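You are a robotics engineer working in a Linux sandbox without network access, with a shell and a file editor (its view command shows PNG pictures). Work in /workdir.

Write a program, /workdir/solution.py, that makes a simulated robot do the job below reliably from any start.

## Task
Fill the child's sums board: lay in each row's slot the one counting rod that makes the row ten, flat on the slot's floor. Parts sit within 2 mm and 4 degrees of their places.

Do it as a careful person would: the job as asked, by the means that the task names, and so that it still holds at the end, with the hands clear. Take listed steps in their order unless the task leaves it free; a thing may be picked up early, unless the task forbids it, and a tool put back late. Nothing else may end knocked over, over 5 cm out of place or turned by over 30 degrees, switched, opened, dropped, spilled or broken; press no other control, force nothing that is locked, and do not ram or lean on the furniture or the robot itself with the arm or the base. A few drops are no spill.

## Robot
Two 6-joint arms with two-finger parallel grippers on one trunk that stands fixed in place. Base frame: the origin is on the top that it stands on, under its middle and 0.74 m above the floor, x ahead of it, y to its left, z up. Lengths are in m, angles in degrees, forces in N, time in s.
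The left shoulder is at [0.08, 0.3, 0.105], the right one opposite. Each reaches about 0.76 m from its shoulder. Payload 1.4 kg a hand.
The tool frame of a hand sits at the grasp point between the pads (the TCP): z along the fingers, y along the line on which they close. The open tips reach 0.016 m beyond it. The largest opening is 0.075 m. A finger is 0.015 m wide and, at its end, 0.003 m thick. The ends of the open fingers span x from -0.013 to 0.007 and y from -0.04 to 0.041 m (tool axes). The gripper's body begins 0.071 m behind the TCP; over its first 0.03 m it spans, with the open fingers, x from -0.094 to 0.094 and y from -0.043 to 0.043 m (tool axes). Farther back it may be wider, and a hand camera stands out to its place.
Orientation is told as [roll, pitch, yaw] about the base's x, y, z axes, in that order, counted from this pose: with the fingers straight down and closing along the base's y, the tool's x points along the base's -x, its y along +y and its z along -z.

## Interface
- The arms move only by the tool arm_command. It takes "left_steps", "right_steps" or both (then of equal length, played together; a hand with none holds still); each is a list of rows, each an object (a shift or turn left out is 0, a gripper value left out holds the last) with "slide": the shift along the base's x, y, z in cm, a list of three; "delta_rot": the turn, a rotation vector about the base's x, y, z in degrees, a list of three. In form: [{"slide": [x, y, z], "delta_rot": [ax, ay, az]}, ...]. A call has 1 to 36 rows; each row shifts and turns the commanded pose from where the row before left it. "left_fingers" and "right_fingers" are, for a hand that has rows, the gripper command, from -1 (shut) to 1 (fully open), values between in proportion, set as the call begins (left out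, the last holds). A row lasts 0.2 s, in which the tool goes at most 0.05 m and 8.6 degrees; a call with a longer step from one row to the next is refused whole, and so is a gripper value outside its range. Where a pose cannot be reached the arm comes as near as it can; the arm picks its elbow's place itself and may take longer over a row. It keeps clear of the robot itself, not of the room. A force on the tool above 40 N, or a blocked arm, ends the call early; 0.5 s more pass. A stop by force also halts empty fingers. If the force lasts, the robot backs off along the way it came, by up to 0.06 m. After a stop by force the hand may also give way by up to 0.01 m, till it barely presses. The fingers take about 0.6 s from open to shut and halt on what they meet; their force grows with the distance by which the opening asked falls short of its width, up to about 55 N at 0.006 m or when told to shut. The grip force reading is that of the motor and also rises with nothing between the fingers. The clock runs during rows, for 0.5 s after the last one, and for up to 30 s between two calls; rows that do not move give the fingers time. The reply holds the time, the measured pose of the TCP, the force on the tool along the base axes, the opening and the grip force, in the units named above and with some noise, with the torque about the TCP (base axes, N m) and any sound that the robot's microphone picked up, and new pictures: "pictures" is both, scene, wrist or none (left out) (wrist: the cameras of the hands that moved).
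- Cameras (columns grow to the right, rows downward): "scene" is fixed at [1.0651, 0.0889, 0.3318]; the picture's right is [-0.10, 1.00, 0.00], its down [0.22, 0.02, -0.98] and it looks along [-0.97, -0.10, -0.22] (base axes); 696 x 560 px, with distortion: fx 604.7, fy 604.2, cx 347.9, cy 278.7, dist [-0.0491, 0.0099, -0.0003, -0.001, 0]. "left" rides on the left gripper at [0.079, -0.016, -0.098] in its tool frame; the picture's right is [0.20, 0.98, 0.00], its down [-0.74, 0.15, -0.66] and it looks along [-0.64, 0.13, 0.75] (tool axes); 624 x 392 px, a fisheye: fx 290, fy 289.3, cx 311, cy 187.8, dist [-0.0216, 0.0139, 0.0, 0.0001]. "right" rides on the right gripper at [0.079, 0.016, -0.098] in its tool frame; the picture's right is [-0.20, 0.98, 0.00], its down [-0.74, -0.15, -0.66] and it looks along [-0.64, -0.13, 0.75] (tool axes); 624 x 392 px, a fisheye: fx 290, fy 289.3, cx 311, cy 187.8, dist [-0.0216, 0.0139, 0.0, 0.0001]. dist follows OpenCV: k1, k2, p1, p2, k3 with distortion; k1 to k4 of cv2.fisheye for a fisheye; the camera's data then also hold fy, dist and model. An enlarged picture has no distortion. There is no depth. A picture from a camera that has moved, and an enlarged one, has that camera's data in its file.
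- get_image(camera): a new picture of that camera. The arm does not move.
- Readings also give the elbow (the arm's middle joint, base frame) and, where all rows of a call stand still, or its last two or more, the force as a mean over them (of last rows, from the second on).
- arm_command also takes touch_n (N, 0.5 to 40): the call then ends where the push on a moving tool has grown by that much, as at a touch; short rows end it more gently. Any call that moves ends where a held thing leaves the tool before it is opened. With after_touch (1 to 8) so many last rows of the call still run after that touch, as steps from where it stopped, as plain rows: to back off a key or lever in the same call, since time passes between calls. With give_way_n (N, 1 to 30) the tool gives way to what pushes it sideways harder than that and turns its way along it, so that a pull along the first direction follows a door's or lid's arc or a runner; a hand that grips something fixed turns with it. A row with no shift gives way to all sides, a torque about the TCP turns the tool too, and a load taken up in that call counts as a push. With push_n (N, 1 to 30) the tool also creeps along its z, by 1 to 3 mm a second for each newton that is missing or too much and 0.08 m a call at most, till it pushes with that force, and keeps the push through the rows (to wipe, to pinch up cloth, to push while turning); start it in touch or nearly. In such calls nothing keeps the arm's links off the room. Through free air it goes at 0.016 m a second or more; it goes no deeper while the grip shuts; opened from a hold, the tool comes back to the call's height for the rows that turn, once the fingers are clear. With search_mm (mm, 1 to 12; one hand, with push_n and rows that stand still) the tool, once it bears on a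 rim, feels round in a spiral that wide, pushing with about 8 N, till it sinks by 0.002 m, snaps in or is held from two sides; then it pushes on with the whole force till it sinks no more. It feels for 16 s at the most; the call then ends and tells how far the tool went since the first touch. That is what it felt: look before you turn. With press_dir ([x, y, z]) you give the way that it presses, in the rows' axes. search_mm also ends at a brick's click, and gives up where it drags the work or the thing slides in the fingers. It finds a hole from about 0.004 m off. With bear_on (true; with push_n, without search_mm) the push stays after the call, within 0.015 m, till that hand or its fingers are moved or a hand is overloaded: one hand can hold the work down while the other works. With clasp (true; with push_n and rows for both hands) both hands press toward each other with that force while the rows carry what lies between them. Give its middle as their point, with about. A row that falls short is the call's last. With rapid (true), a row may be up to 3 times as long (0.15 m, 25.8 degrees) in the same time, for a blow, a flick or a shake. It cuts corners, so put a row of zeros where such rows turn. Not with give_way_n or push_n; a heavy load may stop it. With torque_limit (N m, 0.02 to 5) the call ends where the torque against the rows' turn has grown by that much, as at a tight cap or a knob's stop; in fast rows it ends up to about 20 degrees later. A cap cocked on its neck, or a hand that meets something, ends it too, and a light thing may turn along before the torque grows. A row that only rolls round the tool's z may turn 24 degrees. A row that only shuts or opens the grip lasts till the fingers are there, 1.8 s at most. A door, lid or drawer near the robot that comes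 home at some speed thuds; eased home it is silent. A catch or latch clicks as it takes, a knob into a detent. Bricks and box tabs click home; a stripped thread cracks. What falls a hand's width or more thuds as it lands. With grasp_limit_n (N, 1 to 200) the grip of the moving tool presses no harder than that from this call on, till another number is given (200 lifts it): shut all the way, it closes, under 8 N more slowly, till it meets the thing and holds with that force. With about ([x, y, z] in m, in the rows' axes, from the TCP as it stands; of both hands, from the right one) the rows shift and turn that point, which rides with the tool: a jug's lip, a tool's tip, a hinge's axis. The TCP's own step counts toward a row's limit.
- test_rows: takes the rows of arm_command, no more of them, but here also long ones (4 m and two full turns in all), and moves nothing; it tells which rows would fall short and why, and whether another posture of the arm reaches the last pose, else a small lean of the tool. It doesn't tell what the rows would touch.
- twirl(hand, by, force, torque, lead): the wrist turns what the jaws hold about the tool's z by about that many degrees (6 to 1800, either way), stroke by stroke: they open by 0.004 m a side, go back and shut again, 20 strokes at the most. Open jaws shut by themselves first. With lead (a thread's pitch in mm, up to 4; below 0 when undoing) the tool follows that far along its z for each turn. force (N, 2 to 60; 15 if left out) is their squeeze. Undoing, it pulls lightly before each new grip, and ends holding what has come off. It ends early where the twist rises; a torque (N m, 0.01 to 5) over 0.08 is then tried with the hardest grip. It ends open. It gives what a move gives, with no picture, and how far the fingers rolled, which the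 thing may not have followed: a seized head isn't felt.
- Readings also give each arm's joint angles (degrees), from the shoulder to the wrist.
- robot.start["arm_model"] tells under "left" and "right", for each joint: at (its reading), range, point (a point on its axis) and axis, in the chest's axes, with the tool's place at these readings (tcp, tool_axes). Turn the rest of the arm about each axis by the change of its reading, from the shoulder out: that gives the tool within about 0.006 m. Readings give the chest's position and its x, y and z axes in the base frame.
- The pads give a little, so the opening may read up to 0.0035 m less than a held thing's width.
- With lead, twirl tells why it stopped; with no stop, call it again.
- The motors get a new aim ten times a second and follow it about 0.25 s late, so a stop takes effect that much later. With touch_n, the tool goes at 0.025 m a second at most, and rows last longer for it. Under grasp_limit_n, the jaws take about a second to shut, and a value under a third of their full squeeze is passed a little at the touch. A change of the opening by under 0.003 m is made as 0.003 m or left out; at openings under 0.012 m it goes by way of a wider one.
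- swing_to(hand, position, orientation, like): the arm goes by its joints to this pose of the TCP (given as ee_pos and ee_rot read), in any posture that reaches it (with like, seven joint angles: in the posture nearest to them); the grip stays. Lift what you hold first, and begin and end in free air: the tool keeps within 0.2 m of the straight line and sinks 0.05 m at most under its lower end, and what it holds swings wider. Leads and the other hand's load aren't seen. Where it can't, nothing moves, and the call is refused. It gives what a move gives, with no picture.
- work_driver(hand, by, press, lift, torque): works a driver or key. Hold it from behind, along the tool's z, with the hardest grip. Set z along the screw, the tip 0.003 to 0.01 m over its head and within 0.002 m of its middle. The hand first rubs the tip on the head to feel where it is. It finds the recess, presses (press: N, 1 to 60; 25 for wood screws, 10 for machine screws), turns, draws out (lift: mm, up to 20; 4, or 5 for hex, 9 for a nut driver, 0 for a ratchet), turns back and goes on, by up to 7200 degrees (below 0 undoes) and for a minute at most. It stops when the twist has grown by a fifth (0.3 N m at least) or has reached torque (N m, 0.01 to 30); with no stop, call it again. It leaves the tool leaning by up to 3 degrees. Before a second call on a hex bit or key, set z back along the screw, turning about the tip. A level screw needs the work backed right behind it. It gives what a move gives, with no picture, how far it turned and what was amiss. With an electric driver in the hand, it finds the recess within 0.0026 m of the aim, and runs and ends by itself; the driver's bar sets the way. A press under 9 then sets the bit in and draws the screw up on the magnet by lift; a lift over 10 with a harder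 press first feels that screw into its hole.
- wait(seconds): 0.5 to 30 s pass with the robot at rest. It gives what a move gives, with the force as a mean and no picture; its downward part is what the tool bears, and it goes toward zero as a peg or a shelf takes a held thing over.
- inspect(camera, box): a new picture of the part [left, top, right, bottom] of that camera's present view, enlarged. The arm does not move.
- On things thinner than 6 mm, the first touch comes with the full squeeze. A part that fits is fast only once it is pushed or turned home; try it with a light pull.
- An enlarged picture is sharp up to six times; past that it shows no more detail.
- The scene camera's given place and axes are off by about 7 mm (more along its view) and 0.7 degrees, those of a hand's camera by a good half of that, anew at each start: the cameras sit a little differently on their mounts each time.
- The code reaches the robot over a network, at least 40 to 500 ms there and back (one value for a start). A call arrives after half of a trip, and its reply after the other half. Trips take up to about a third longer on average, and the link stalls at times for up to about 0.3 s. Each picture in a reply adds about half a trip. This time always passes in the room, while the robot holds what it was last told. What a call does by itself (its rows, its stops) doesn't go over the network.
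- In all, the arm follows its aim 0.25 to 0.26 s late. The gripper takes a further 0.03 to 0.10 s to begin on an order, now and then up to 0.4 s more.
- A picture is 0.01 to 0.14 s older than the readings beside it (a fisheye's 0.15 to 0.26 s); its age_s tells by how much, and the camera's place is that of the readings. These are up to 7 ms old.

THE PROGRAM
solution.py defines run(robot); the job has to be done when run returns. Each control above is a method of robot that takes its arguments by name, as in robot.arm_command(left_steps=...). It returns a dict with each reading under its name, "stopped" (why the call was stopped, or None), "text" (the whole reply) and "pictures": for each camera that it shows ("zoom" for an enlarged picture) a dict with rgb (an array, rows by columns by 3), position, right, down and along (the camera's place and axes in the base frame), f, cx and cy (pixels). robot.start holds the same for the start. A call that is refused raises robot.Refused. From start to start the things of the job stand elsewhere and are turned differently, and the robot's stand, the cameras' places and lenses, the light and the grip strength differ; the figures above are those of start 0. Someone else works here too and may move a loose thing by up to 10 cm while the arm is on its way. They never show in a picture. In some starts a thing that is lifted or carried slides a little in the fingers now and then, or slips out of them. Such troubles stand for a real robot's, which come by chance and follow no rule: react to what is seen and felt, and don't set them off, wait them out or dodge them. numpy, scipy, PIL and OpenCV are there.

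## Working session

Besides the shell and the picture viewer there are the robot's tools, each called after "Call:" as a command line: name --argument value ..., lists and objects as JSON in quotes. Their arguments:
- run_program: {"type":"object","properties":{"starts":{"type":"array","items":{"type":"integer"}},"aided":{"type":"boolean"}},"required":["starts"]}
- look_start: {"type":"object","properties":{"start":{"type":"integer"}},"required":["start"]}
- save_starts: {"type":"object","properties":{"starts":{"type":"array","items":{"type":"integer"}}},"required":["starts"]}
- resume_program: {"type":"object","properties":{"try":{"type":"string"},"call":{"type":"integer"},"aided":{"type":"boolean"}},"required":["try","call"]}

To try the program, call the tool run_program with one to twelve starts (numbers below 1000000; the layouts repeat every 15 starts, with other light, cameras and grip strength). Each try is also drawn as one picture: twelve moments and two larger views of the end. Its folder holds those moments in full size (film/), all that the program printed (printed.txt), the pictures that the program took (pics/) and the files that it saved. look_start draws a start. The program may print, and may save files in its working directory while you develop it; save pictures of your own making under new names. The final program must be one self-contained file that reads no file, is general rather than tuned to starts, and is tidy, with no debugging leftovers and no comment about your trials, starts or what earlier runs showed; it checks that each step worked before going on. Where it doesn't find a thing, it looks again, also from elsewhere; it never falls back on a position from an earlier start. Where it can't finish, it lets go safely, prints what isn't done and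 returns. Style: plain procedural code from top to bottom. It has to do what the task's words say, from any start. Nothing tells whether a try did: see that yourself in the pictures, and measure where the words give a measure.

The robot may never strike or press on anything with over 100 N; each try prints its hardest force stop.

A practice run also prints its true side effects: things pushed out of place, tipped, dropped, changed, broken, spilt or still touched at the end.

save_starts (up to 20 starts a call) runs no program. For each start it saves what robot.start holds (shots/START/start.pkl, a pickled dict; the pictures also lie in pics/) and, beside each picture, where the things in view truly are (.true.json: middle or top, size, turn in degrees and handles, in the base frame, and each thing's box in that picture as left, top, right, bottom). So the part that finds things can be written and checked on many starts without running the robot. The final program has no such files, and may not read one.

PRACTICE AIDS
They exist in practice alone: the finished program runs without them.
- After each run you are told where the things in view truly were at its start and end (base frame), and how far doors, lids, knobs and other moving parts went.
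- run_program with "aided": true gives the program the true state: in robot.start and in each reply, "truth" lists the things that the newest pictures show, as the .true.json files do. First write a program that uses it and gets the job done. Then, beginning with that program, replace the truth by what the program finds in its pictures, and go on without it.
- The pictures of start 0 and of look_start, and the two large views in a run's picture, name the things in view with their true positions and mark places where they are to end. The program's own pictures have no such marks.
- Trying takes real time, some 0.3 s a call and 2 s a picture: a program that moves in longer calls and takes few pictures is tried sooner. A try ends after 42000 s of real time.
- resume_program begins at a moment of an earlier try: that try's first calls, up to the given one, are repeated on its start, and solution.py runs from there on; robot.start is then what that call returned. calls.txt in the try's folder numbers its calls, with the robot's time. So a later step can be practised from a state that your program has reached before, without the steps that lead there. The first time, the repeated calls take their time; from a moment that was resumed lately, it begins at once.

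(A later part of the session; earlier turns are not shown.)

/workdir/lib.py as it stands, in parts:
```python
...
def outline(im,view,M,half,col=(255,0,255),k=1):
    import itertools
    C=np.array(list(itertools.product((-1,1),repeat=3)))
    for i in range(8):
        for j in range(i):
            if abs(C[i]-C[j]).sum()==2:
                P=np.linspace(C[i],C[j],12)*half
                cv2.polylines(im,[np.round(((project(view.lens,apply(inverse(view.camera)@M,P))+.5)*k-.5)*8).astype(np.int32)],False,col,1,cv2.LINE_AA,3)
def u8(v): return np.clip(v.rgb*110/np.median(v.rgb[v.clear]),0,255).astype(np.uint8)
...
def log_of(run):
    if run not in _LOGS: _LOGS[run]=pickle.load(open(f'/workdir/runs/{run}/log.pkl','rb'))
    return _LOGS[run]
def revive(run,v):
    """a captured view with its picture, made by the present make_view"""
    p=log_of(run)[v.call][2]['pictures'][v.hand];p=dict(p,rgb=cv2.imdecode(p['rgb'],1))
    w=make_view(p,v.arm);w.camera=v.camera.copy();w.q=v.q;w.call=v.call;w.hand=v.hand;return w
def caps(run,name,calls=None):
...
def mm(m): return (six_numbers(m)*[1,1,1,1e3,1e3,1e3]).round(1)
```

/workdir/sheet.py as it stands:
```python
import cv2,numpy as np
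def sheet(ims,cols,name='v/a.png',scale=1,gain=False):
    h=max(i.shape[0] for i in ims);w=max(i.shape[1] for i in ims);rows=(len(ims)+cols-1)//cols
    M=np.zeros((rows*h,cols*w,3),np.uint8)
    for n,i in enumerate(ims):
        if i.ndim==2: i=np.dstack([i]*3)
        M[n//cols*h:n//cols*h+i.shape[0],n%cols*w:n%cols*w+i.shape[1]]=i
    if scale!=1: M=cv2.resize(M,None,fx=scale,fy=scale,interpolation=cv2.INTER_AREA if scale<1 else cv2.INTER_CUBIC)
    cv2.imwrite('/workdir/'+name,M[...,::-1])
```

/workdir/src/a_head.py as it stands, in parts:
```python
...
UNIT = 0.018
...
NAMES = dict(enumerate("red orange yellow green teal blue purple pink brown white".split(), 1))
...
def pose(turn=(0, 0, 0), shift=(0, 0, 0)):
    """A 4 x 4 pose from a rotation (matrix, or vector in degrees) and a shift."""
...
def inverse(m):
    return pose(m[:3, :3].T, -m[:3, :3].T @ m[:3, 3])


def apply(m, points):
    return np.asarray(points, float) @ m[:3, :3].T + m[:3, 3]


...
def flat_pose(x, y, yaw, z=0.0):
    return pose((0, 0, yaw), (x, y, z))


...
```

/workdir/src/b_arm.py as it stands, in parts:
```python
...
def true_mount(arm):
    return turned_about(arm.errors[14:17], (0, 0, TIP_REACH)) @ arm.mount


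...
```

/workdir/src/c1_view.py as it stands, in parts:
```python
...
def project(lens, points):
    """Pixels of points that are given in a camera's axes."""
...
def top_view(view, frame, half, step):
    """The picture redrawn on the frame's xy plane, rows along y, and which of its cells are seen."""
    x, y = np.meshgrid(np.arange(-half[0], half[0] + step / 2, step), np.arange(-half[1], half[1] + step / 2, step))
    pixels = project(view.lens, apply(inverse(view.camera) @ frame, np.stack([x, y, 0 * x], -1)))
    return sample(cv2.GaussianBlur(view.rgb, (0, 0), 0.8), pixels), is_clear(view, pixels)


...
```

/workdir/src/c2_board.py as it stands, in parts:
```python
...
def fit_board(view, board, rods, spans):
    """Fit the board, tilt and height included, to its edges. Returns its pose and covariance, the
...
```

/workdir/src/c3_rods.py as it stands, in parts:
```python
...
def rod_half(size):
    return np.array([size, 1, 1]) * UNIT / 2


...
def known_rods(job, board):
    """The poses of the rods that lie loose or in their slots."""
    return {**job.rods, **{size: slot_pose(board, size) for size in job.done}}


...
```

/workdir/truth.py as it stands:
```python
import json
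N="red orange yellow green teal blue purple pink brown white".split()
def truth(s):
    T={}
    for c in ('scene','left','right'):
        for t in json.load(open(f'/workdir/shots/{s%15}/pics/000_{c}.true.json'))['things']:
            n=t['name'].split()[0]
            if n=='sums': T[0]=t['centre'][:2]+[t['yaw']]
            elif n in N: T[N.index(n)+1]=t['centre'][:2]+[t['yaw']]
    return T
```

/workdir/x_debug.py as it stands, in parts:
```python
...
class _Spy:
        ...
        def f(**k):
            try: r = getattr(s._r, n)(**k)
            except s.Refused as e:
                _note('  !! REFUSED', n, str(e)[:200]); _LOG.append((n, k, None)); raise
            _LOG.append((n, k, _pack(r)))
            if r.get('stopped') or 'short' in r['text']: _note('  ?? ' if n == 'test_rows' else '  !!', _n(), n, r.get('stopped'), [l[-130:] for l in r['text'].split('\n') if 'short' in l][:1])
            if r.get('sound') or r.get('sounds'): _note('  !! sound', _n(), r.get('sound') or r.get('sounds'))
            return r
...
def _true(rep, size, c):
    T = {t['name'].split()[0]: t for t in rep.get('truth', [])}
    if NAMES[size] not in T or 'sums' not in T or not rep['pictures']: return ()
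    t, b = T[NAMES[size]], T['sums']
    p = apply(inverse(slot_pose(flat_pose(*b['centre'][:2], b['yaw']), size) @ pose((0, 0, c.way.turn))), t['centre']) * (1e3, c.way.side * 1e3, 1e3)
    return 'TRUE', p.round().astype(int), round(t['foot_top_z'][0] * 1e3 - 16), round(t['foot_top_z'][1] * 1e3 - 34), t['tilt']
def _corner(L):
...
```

View /workdir/v/a.png

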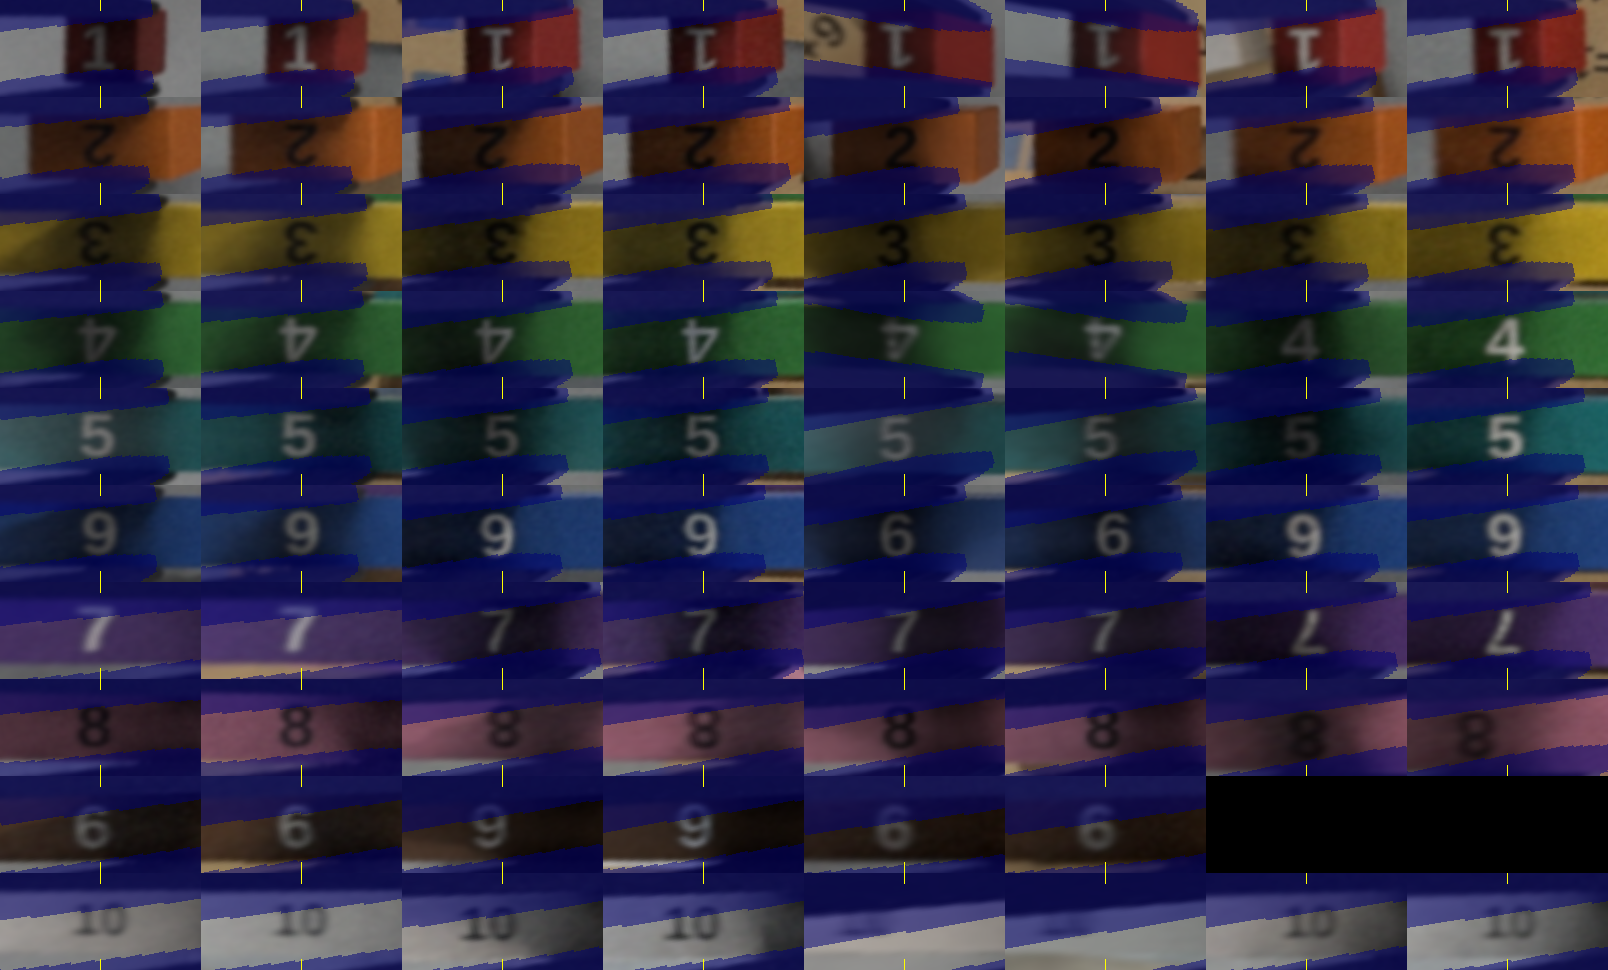

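```bash
cd /workdir && cat > t_n2.py <<'E'
from lib import *
DARK_NUMERALS=(2,3,8,10)
RUNS=('013_start3','013_start4','013_start5','013_start6','013_start7','013_start8','012_start2','012_start14')
def numeral(view,size,rod,reach):
    step=.0005
    rgb,seen=top_view(view,rod@pose(shift=(0,0,UNIT/2)),(reach+.008,.005),step)
    ink=-np.log(rgb.max(-1)+8) if size in DARK_NUMERALS else np.log(rgb.min(-1)+8)
    ink=ndimage.gaussian_filter(ink,1)
    strokes=(ink-ndimage.grey_opening(ink,size=(1,15))).mean(0)
    strokes=np.maximum(strokes-np.median(strokes),0) if size>1 else strokes
    xs=np.arange(len(strokes))*step-reach-.008
    total=ndimage.gaussian_filter1d(strokes,5)*(np.abs(xs)<=reach)
    i=np.argmax(total);near=np.abs(xs-xs[i])<.0065
    rest=np.where(np.abs(xs-xs[i])>.012,total,0).max()
    return (xs*strokes)[near].sum()/strokes[near].sum(),total[i],rest
if __name__=='__main__':
 for run in RUNS:
  out=[];ref=None
  for c,a,r,by in caps(run,'see_held_rod'):
    v,k,held=a
    if by=='take_rod': ref=held;out.append(f'\n  {k}:')
    if c>300 and run.endswith('t3'): break
    v=revive(run,v);tool=v.camera@inverse(true_mount(v.arm))
    s,t,rest=numeral(v,k,tool@ref,.02);out.append(f'{s*1e3:.1f}({t*100:.0f}/{rest*100:.0f})')
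  print(run,' '.join(out))
E
python t_n2.py | cut -c1-200
```

```text
013_start3 
  10: 2.2(9/1) 2.1(9/1) 1.7(10/1) 1.7(9/1) 1.6(9/1) 
  8: -1.2(21/2) -1.0(19/2) -1.0(18/3) 
  7: -1.1(37/1) -1.1(34/1) -1.1(35/0) -1.1(34/0) 
  6: -0.0(31/1) 0.1(33/0) 0.1(34/1) 0.0(34/0) 
  5: -1.0(20/1) -1.1(29/1) -1.2(29/0) -1.1(30/1) -1.1(30/1) 
  4: -1.4(26/1) -1.5(34/0) -1.5(34/0) -1.5(33/0) 
  3: -1.7(22/0) -2.3(25/0) -2.3(25/0) -2.3(25/0) 
  2: -0.9(19/0) -1.1(19/0) -1.0(20/1) 
  1: -0.7(47/0) -0.4(55/2) -0.5(54/1) 
  10:
013_start4 
  10: -5.3(10/2) -0.0(12/2) -0.0(12/2) -0.0(12/2) 0.1(11/2) 0.0(12/2) 
  9: -2.8(24/1) -2.9(27/1) -2.8(26/1) -2.9(27/1) -2.8(27/1) -2.9(26/1) -2.9(28/1) 
  8: 1.4(16/3) 1.4(16/3) 1.6(15/3) 1.5(16/3) 
  7: -1.1(32/0) -1.1(25/1) -1.1(29/0) -1.0(30/1) 
  6: -0.7(45/1) -0.9(43/1) -0.8(43/1) 
  5: -0.1(32/1) -0.1(33/1) -0.1(33/1) 
  4: -2.4(30/0) -2.7(36/1) -2.7(36/0) 
  3: -1.9(24/2) -1.5(28/1) -1.5(29/2) -1.6(30/1) 
  2: -3.8(21/3) -3.5(25/3) -3.4(23/1) 
  1: -0.9(50/1) -0.8(48/4) -0.8(47/5) 
  9: -0.4(17/1) -0.5(16/1) -0.4(16/1) -0.4(16/1) -0.5(16/1) -0.4(16/0) -0.3(16/1) -0.5(16/1) -0.4(16/0) -0.4(17/1) 
  9: -1.5(25/1) -1.7(28/1) -1.7(28/2)
013_start5 
  10: -9.1(2/0) -9.3(2/0) -8.8(2/0) -16.0(3/0) -16.3(3/0) -17.2(3/0) -17.3(3/0) -17.3(3/0) 
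  9: -3.2(26/0) -3.6(28/1) -3.7(28/1) 
  8: -0.4(23/2) -0.3(16/2) -0.3(15/2) 
  7: -0.6(24/0) -0.6(29/0) -0.6(28/0) -0.6(28/0) 
  6: -2.0(35/0) -2.0(36/0) -2.0(35/0) 
  5: -2.3(15/0) -2.6(19/0) -2.6(19/1) 
  4: -1.4(23/0) -1.9(25/0) -1.9(25/0) -1.9(25/0) 
  3: -2.1(26/0) -2.1(25/0) -2.1(25/0) -2.0(26/0) -2.1(25/0) 
  2: -1.2(26/3) -1.1(28/1) -1.1(28/0) 
  1: -1.7(54/12) -1.6(45/3) -1.7(45/4)
013_start6 
  10: 2.5(8/2) 2.9(7/3) 2.6(6/2) 2.9(7/3) 2.9(7/2) 2.4(5/3) 2.7(6/2) 
  9: -1.5(26/1) -1.2(27/1) -1.1(27/1) -1.2(26/1) -1.1(26/1) 
  8: 0.0(20/4) -0.2(18/3) -0.2(16/3) -0.3(15/5) 
  7: -1.9(35/1) -1.9(35/0) -1.9(36/0) 
  6: -1.5(37/1) -1.6(37/1) -1.5(38/1) -1.5(38/1) 
  5: 0.1(32/0) 0.2(38/2) 0.2(37/3) 
  4: -1.4(35/1) -1.2(32/0) -1.2(32/1) -1.2(32/1) -1.2(32/1) 
  3: -0.2(24/1) 0.1(25/0) -0.0(24/0) 
  2: -2.4(26/0) -2.7(27/0) -2.7(25/1) 
  1: -0.7(52/5) -0.6(52/3) -0.5(54/3)
013_start7 
  10: 1.4(9/2) 1.4(7/2) 1.2(7/1) 1.7(7/2) 1.8(7/2) 1.8(7/1) 
  9: -2.5(24/2) -2.8(24/0) -2.8(24/1) -2.7(23/1) -2.9(24/1) -2.8(24/0) -2.9(24/1) 
  8: 0.5(18/2) 0.5(16/4) 0.5(15/3) 0.5(14/4) 
  7: -0.2(35/0) -0.5(40/0) -0.4(40/0) 
  6: -1.1(32/0) -1.2(29/0) -1.2(28/0) 
  5: -0.7(26/1) -0.5(25/1) -0.6(27/1) 
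  4: -2.1(34/1) -1.9(28/1) -1.9(29/1) -1.9(30/1) -1.9(29/1) 
  3: -1.3(20/0) -1.0(25/0) -1.0(26/0) 
  2: -1.9(17/1) -2.3(24/0) -2.4(23/0) 
  1: 3.1(11/1) 4.6(16/3) 4.6(17/3)
013_start8 
  10: 3.6(8/0) 3.6(8/1) 3.5(8/1) 3.5(7/1) 3.6(8/1) 3.4(8/1) 3.6(8/0) 
  8: -0.3(13/0) -0.6(11/0) -0.3(11/0) 
  7: 0.7(39/1) 0.6(43/1) 0.6(44/1) 0.6(45/1) 0.6(46/1) 0.6(44/1) 
  6: -0.2(34/2) -0.3(35/1) -0.3(33/1) 
  5: -1.1(26/0) -1.2(31/1) -1.2(31/2) 
  4: -0.5(30/0) -0.4(36/2) -0.4(36/1) 
  3: -3.8(20/1) -3.6(22/1) -3.6(22/1) 
  2: -1.2(17/2) -1.1(17/1) -1.1(20/1) 
  1: -0.1(56/2) -0.2(57/6) -0.2(58/6) -0.2(57/7) 
  9: -3.1(20/1) -3.2(22/1) -3.2(21/1)
012_start2 
  10: 2.2(10/2) 2.6(10/1) 2.3(10/1) 2.3(10/1) 
  9: -3.2(25/1) -3.3(27/0) -3.3(28/0) 
  8: -0.4(23/1) -0.1(20/2) 0.0(19/3) -0.1(19/3) 
  7: -1.1(32/0) -1.2(34/1) -1.2(33/0) -1.2(32/0) -1.3(31/0) -1.2(27/0) -1.2(23/0) -1.2(21/0) -1.2(24/0) -1.2(21/0) -1.2(21/0) -1.3(21/0) -1.5(23/0) 
  6: 0.2(47/1) -0.2(45/0) -0.1(44/1) 
  5: -1.6(41/1) -1.4(42/1) -1.4(41/0) -1.3(41/1) 
  4: -2.9(34/1) -3.4(37/0) -3.4(37/1) 
  3: -2.2(27/3) -1.9(31/2) -1.9(31/2) 
  2: -1.3(19/4) -1.2(24/1) -1.0(24/3) -1.1(23/5) 
  1: -0.1(55/26) -0.0(47/2) -0.1(47/3) -0.0(46/3) -0.0(47/3)
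012_start14 
  10: -2.9(4/0) -2.9(4/0) -2.9(4/0) -2.7(4/0) -2.8(4/0) -2.6(4/0) -2.6(4/0) -2.7(4/0) 
  9: -1.0(19/0) -0.6(19/0) -0.6(19/0) -0.6(19/0) -0.6(19/0) 
  8: 1.6(15/2) 2.1(9/3) 2.1(9/2) 2.1(9/2) 
  7: -0.8(35/0) -0.8(35/0) 
  7: -0.7(27/0) -0.7(38/0) -0.7(38/0) -0.6(38/0) -0.6(38/0) 
  6: -1.1(29/1) -1.0(30/0) -1.0(30/0) 
  5: -2.9(20/0) -2.5(20/1) -2.5(20/1) -2.5(20/1) -2.3(19/1) -2.4(18/1) -2.4(19/1) -2.4(18/1) -2.4(18/1) -3.0(19/1) -3.3(19/1) -3.2(19/1) 
  4: -0.7(30/1) -1.0(31/1) -1.0(32/0) -0.9(31/0) 
  3: -0.7(17/0) -0.6(19/0) -0.6(19/0) -0.6(19/0) -0.6(20/0) 
  2: -1.5(21/0) -1.2(22/0) -1.1(23/0) 
  1: -0.3(53/1) -0.3(53/7) -0.3(52/4) -0.3(52/4)
```

```bash
cd /workdir && grep -n -A3 'ROD 10' runs/013_start4/notes.txt | cut -c1-150|head -5; grep -A4 'ROD 1 ' runs/013_start7/notes.txt | cut -c1-150; python - <<'E'
from lib import *
ims=[]
for run,k0 in(('013_start4',10),('013_start7',1)):
  n=0
  for c,a,r,by in caps(run,'see_held_rod'):
    v,k,held=a
    if k!=k0 or n>2: continue
    n+=1;v=revive(run,v);tool=v.camera@inverse(true_mount(v.arm))
    if n==1: ref=held
    T=[t for t in log_of(run)[c][2].get('truth',[]) if t['name'].startswith(NAMES[k])];print(c,[(t['centre'],t['yaw'],t['tilt'],t['foot_top_z']) for t in T],mm(tool@ref),v.arm.opening)
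    im=cv2.resize(u8(v),None,fx=2,fy=2,interpolation=cv2.INTER_CUBIC);outline(im,v,tool@ref,rod_half(k),k=2);im=im[:700,450:800].copy();cv2.putText(im,'#%d'%c,(5,20),0,.6,(255,255,0),2);ims.append(im)
sheet(ims,6)
E
```

```text
3:ROD 10 #12 t 0 ('left', 0.0, 'turn', 0, 'pitch', 0, 'roll', 0, 'reach', 55, 'open', 32, (0, 1))
4- took 10 #18 (16.9, [0.0, -0.1, 0.0, 0.9, -0.0, -0.8])
5-  glide #20 near [-8.0, -5.5, 1.4] far [-2.2, 11.9] rp [14.3, 3.5] TRUE [-7, 0, 17] 2 18 15
6-  glide #21 near [-4.3, -7.1, 5.5] far [-7.5, 15.5] rp [15.5, 3.1] TRUE [-1, -5, 23] 8 24 16
ROD 1 #148 t 0 ('right', 4.2, 'turn', 90, 'pitch', 0, 'roll', 0, 'reach', 9, 'open', 32, (180, 1))
 took 1 #153 (17.2, [-0.0, 0.1, -0.0, 0.4, 0.0, 0.9])
  glide #155 near [-7.2, -7.4, 7.0] far [-6.8, 11.4] rp [15.2, 14.1] TRUE [-1, -4, 18] 7 15 21
  bear #157 near [-0.3, 0.1, -7.5] far [0.1, -7.5] rp [-0.2, 0.2]
  seated 1 #160 lay_rod (1.0, np.int64(2), [-22.3, -23.6, 176.9, 4.6, 4.0, 18.7])
18 [([0.268, 0.003, 0.053], 64.0, 0, [0.043, 0.062])] [  0.5  -0.2  63.6 277.7   3.3  50.3] 0.0169
19 [([0.45, 0.259, 0.062], 75.0, 15, [0.046, 0.079])] [-14.6  -7.1  74.8 457.2 259.6  59.8] 0.0169
20 [([0.449, 0.253, 0.035], 74.0, 15, [0.018, 0.052])] [-14.5  -6.4  74.  456.7 255.6  33. ] 0.0169
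153 [([0.15, -0.18, 0.054], 72.0, 1, [0.045, 0.063])] [  -1.     0.4  161.6  148.5 -179.9   52.1] 0.0172
154 [([0.118, 0.097, 0.061], 178.0, 21, [0.048, 0.074])] [  0.5  23.3 -93.4 115.9  98.7  59.8] 0.0172
155 [([0.116, 0.096, 0.036], 178.0, 21, [0.023, 0.049])] [  0.   23.4 -94.  114.5  99.   36.1] 0.0172
```

View /workdir/v/a.png

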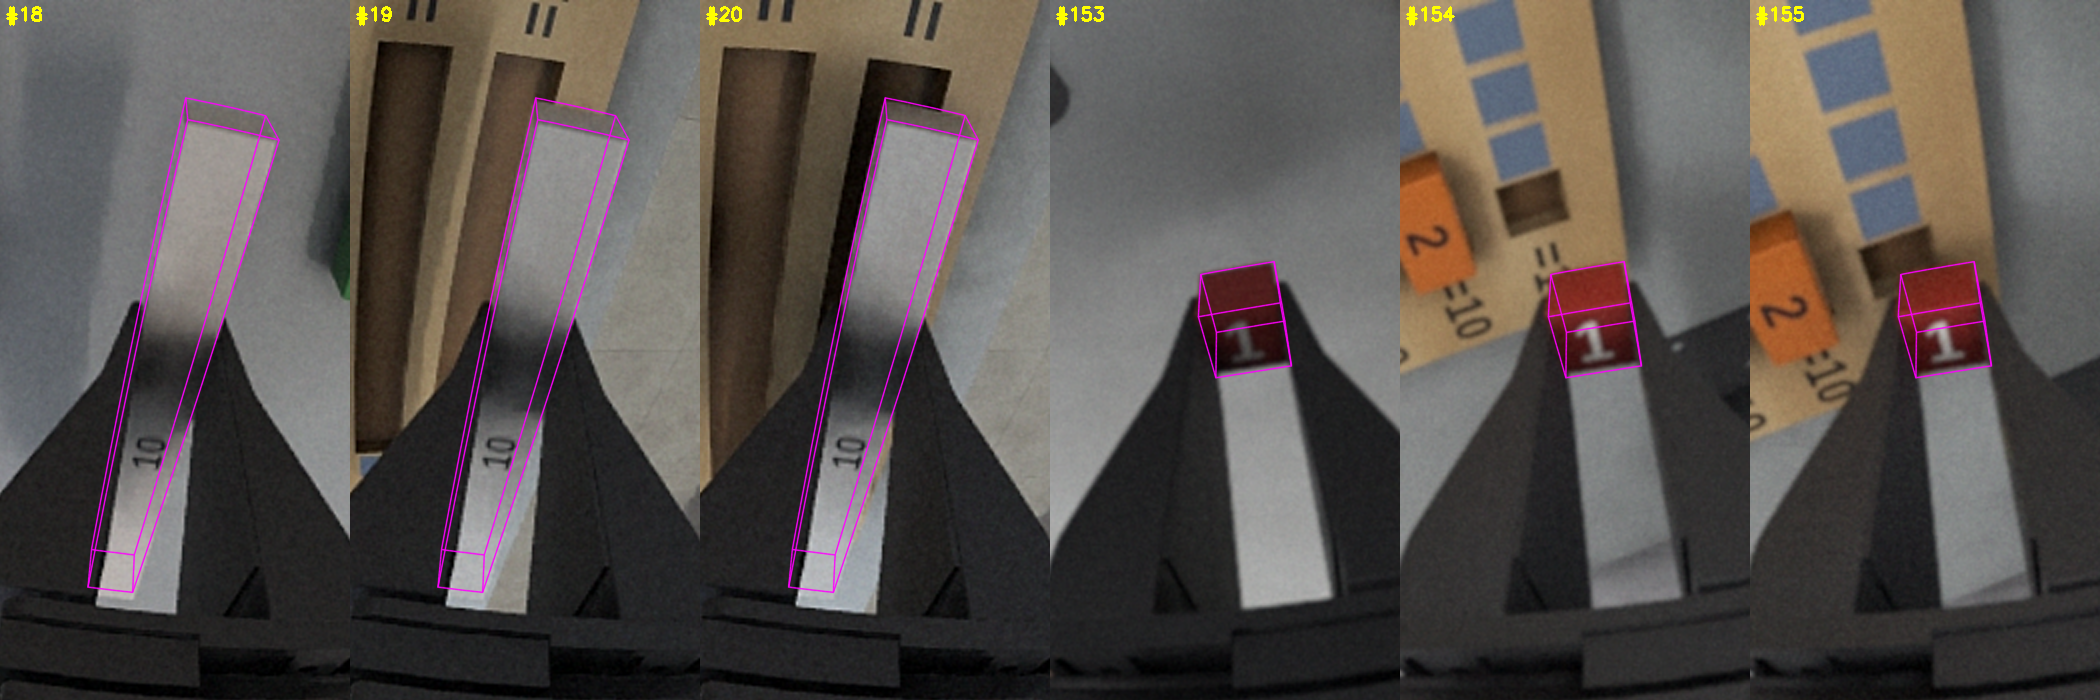

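```bash
cd /workdir && python - <<'E'
from lib import *
ims=[];run='013_start4'
for c,a,r,by in caps(run,'see_loose_rod',range(14,18)):
    if by!='follow_rod': continue
    v=revive(run,a[1]);T=[t for t in log_of(run)[c][2]['truth'] if t['name'].startswith('white')][0];print(c,T['centre'],T['size'],mm(r.pose),r.share,r.ends)
    for M in (None,r.pose):
        im=cv2.resize(u8(v),None,fx=4,fy=4,interpolation=cv2.INTER_CUBIC)
        if M is not None: outline(im,v,M,rod_half(10),k=4)
        ims.append(im[:1350,1000:1500])
sheet(ims,6,scale=.66)
E
```

```text
14 [0.27, 0.003, 0.009] [0.18, 0.018, 0.018] [ -0.1   0.1  63.6 280.6   2.4  10.4] 0.95610278372591 2
15 [0.27, 0.003, 0.009] [0.18, 0.018, 0.018] [ -0.1   0.1  63.6 279.5   1.6  10.8] 0.9316546762589929 2
16 [0.27, 0.003, 0.009] [0.18, 0.018, 0.018] [ -0.1   0.1  63.5 280.8   1.4   9. ] 0.7369668246445498 1
```

View /workdir/v/a.png

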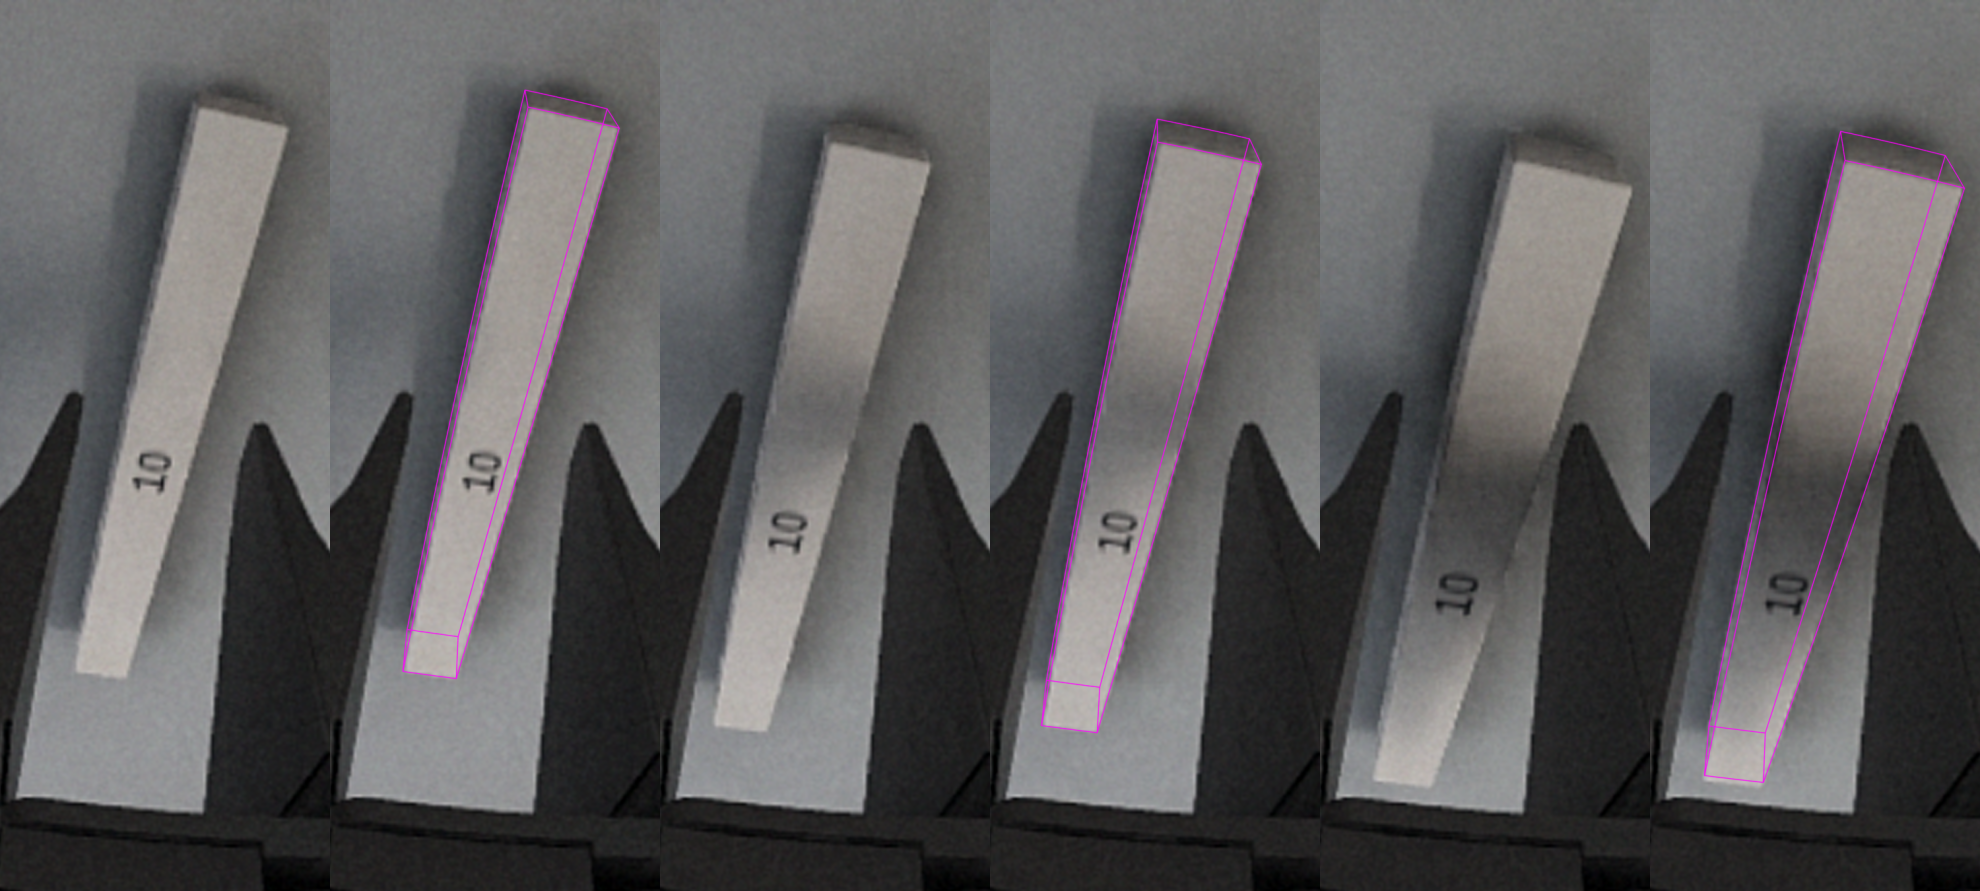

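```bash
cd /workdir && cat > t_b2.py <<'E'
from lib import *
import lib
ims=[]
def bdbg(v,g,rods,spans=(.005,.003,.002,.001),z=1.5):
    keep={};fe,fp=lib.find_edges,lib.fit_pose
    def s1(*x): keep['a']=x;keep['r']=fe(*x);return keep['r']
    def s2(*x): keep['p']=fp(*x);return keep['p']
    lib.find_edges,lib.fit_pose=s1,s2;f=fit_board(v,g,rods,spans);lib.find_edges,lib.fit_pose=fe,fp
    im=cv2.resize(u8(v),None,fx=z,fy=z,interpolation=cv2.INTER_CUBIC)
    if 'a' in keep:
        e=keep['a'][2];px,n,sc,vis=keep['r'];b=keep['p'][0] if 'p' in keep else g;P=project(v.lens,apply(inverse(v.camera)@b,e[:,:3]));miss=((P-px)*n).sum(1)
        for p,m,s_,vi in zip(P,miss,sc,vis): cv2.circle(im,tuple(np.round((p+.5)*z-.5).astype(int).tolist()),1,(0,0,255) if not vi else (255,255,0) if s_<=.3 else (0,255,0) if abs(m)<.8 else (255,0,0),-1)
    return f,im,len(keep['a'][2]) if 'a' in keep else 0
if __name__=='__main__':
  for x in sys.argv[1:]:
    run,cs=x.split(':')
    for c,a,r,by in caps(run,'board_in',[int(c) for c in cs.split(',')]):
        job,v=a[:2];v=revive(run,v);f,im,n=bdbg(v,job.board,{**known_rods(job,job.board),**(a[3] if len(a)>3 else {})})
        print(run,c,by,n,f and (round(f.share,2),round(f.score),mm(inverse(job.board)@f.pose)),r is not None);ims.append(im[:500,100:840])
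  sheet(ims,3,scale=.9)
E
python t_b2.py 013_start4:180,181 013_start3:21,22,291,309,339
```

```text
013_start4 180 line_up 342 (np.float64(0.65), 144, array([ 0. ,  0.1, -0.1, -1.1, -0.7, -0.2])) True
013_start4 181 line_up 278 (np.float64(0.54), 64, array([-0.2,  0. , -0. ,  0.2, -1. ,  0.6])) False
013_start3 21 line_up 678 (np.float64(0.62), 257, array([-0.4, -0.5,  0.1, -8.7, -1.9, -1.5])) True
013_start3 22 line_up 591 (np.float64(0.57), 173, array([-0. , -0. , -0.2, -3.1,  1.3, -0.6])) True
013_start3 291 inspect_slots 205 (np.float64(0.9), 307, array([-0.2, -0. , -0.1, -3.2, -0.7, -7.9])) False
013_start3 309 line_up 358 (np.float64(0.8), 317, array([-0. ,  0.1, -0.2, -0.4,  1.7, -7.6])) False
013_start3 339 line_up 507 (np.float64(0.82), 512, array([ 0.1,  0.1,  0. , -3.4,  1.4, -6.8])) False
```

View /workdir/v/a.png

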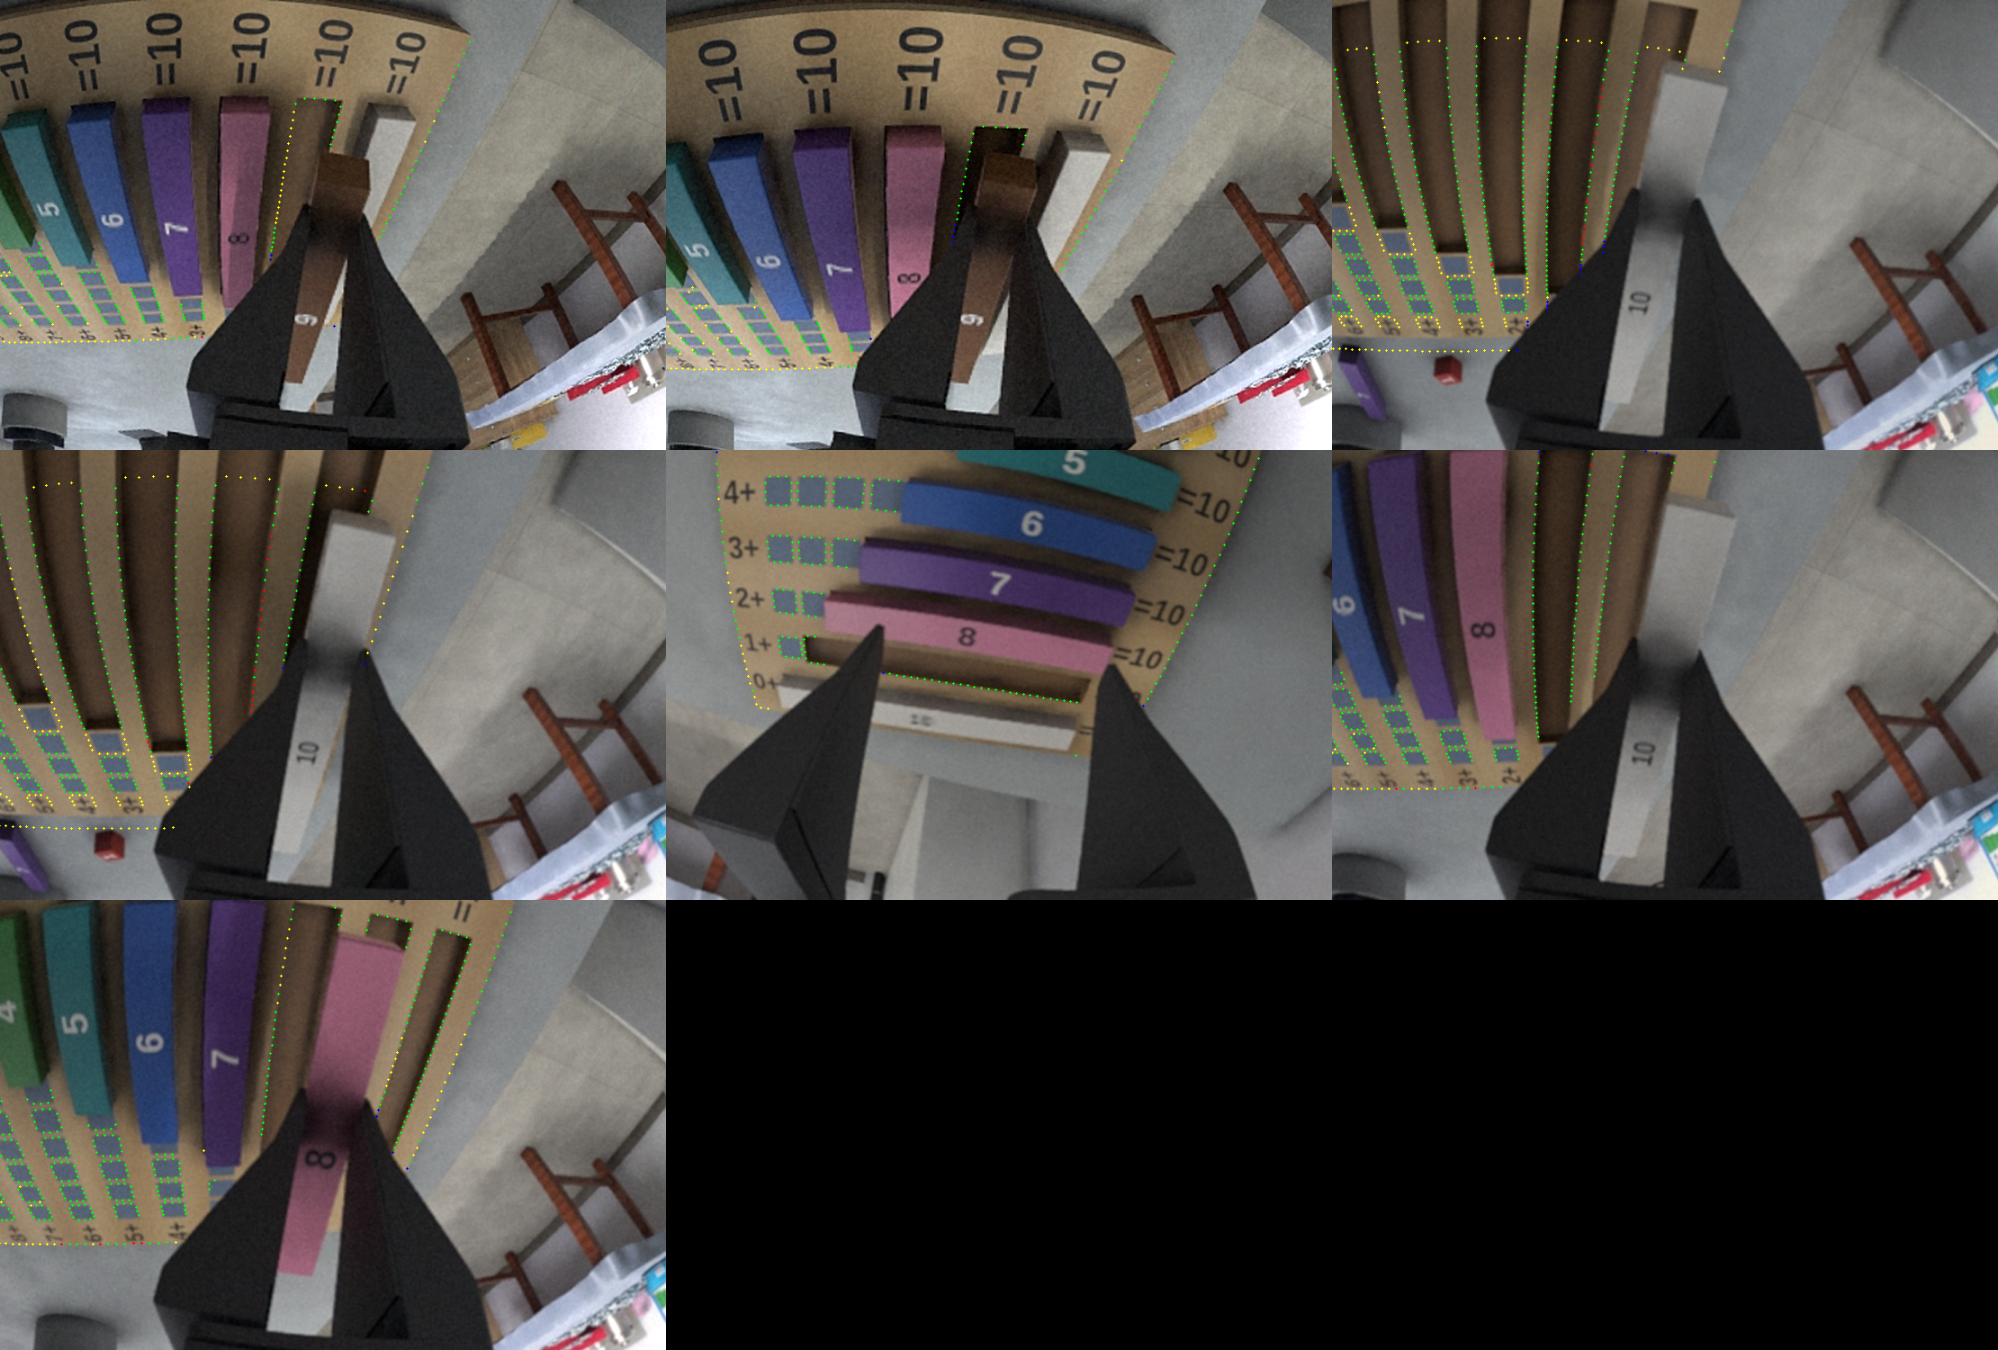

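```bash
cd /workdir && cat > t_b3.py <<'E'
from lib import *
import os
RUNS=('013_start4','013_start5','013_start6','013_start7','013_start8','012_start2','012_start14')
def cases():
  for run in RUNS:
    for i,(c,a,r,by) in enumerate(caps(run,'board_in')):
        job,v,needed=a[:3]
        if not needed or i%2: continue
        yield run,c,by,job,revive(run,v),(a[3] if len(a)>3 else {})
R=[]
for run,c,by,job,v,carried in cases():
    fs=[]
    for d in ((0,0),(.018,0),(-.018,0),(0,.03),(0,-.03)):
        g=(job.board if not fs or not fs[0] else fs[0].pose)@flat_pose(*d,0);fs.append(fit_board(v,g,{**known_rods(job,g),**carried},(.005,.003,.002,.001)))
    f=fs[0]
    if not f: print(run,c,by,'none');continue
    w=[x for x in fs[1:] if x and np.linalg.norm((x.pose-f.pose)[:3,3])>.008]
    R.append((f.share,max([x.share for x in w],default=0),max([x.score for x in w],default=0)/f.score,f.score,*(np.sqrt(np.diag(f.doubt))*[1,1,1,1e3,1e3,1e3])))
    if f.share<.72 or R[-1][2]>.75: print(run,c,by,np.array(R[-1]))
R=np.array(R);print(len(R));print(np.percentile(R,[0,2,10,50,90,98,100],axis=0))
E
time python t_b3.py
```

```text
013_start4 21 line_up [  0.68   0.56   0.52 280.89   0.16   0.16   0.07   0.18   0.09   0.15]
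013_start4 23 line_up [  0.69   0.57   0.51 301.67   0.16   0.15   0.07   0.17   0.09   0.14]
013_start4 181 line_up [ 0.54  0.4   0.5  64.39  0.14  0.23  0.15  0.45  0.19  0.21]
013_start4 184 line_up [ 0.55  0.43  0.54 71.85  0.14  0.24  0.15  0.46  0.18  0.22]
013_start4 187 line_up [ 0.58  0.46  0.6  81.57  0.14  0.23  0.15  0.44  0.18  0.21]
013_start4 190 line_up [ 0.58  0.47  0.62 84.45  0.14  0.23  0.15  0.43  0.18  0.21]
013_start5 57 line_up [  0.67   0.55   0.53 261.34   0.12   0.13   0.08   0.24   0.09   0.12]
013_start5 69 line_up [  0.66   0.54   0.52 245.4    0.13   0.14   0.08   0.26   0.1    0.12]
013_start8 19 line_up [  0.72   0.59   0.59 400.15   0.15   0.16   0.07   0.18   0.08   0.15]
013_start8 21 line_up [  0.62   0.53   0.55 218.07   0.18   0.16   0.07   0.19   0.09   0.14]
013_start8 23 line_up [  0.64   0.53   0.54 242.47   0.17   0.16   0.07   0.19   0.09   0.15]
013_start8 29 lay_rod [  0.69   0.56   0.51 485.12   0.1    0.15   0.08   0.18   0.11   0.18]
012_start14 50 line_up [  0.71   0.59   0.54 349.71   0.11   0.14   0.07   0.19   0.07   0.13]
012_start14 216 lay_rod [ 0.34  0.94 17.67 25.89  0.28  0.54  0.26  0.52  0.29  0.91]
012_start14 220 inspect_slots [  0.65   0.98   3.71 249.71   0.23   0.37   0.11   0.36   0.17   0.67]
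161
[[   0.34    0.4     0.18   25.89    0.05    0.08    0.05    0.08    0.06    0.08]
 [   0.58    0.46    0.21   82.15    0.06    0.09    0.06    0.1     0.06    0.1 ]
 [   0.74    0.57    0.26  260.54    0.07    0.1     0.06    0.11    0.07    0.12]
 [   0.91    0.69    0.45  588.42    0.12    0.14    0.08    0.18    0.1     0.2 ]
 [   0.97    0.79    0.63  945.79    0.21    0.3     0.15    0.43    0.18    0.59]
 [   0.98    0.93    0.7  1074.28    0.29    0.5     0.21    0.51    0.22    0.9 ]
 [   0.99    0.98   17.67 1209.27    0.35    0.58    0.26    0.77    0.48    1.33]]
real	0m20.902s
user	0m20.071s
sys	0m0.322s
```

```bash
cd /workdir && sed -n '/#20[0-9]/,/#22[0-9]/p' runs/012_start14/notes.txt | cut -c1-160 | head -20; python t_b2.py 012_start14:213,216,220 013_start8:21,29 013_start5:57
```

```text
  glide #201 near [-3.0, -4.4, 4.6] far [-4.0, 10.5] rp [15.0, 3.8] TRUE [1, 0, 18] 7 15 15
  glide #202 near [-1.2, -6.6, 3.9] far [-6.4, 9.1] rp [15.0, 3.3] TRUE [2, -4, 17] 6 14 15
  glide #203 near [-2.4, -3.8, 2.3] far [-2.9, 7.4] rp [14.5, 3.3] TRUE [0, 1, 16] 5 13 15
  glide #204 near [-1.7, -5.5, 2.3] far [-4.8, 7.2] rp [14.8, 3.2] TRUE [1, -3, 15] 5 12 15
  bear #206 near [7.3, -0.9, -3.8] far [-1.4, -6.1] rp [-0.1, -1.4]
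  !! NOT SEATED 5 #207 put_in None
  !! put_in failed #207
  held #209 [-0.0, -2.0, 0.1, -0.8, 0.1, -0.5]
  glide #210 near [-4.6, -6.9, 7.0] far [-6.1, 13.3] rp [15.0, 4.1] TRUE [0, -3, 22] 11 19 15
  glide #211 near [-2.7, -7.0, 4.0] far [-6.6, 9.8] rp [14.9, 3.7] TRUE [1, -2, 17] 6 14 15
  bear #213 near [6.5, 0.2, -4.4] far [0.8, -5.8] rp [-0.6, -0.9]
  !! NO BOARD #216 lay_rod
  !! NO BOARD #218 inspect_slots
  !! NO BOARD #220 inspect_slots
012_start14 216 lay_rod 335 (np.float64(0.34), 26, array([ 0. ,  0. ,  0.6,  7.9,  0.7, -0.5])) False
012_start14 220 inspect_slots 464 (np.float64(0.65), 250, array([ 0. , -0.1,  0.7,  7.9,  0.7,  0.3])) False
013_start8 21 line_up 592 (np.float64(0.62), 218, array([ 0.1,  0.1,  0.1,  0.5,  0.6, -0.6])) True
013_start8 29 lay_rod 911 (np.float64(0.69), 485, array([-0.1,  0.2,  0.2, -0.2,  1.1, -0.7])) True
013_start5 57 line_up 630 (np.float64(0.67), 261, array([ 0. ,  0.1, -0.2,  0.4,  0.7,  0. ])) True
```

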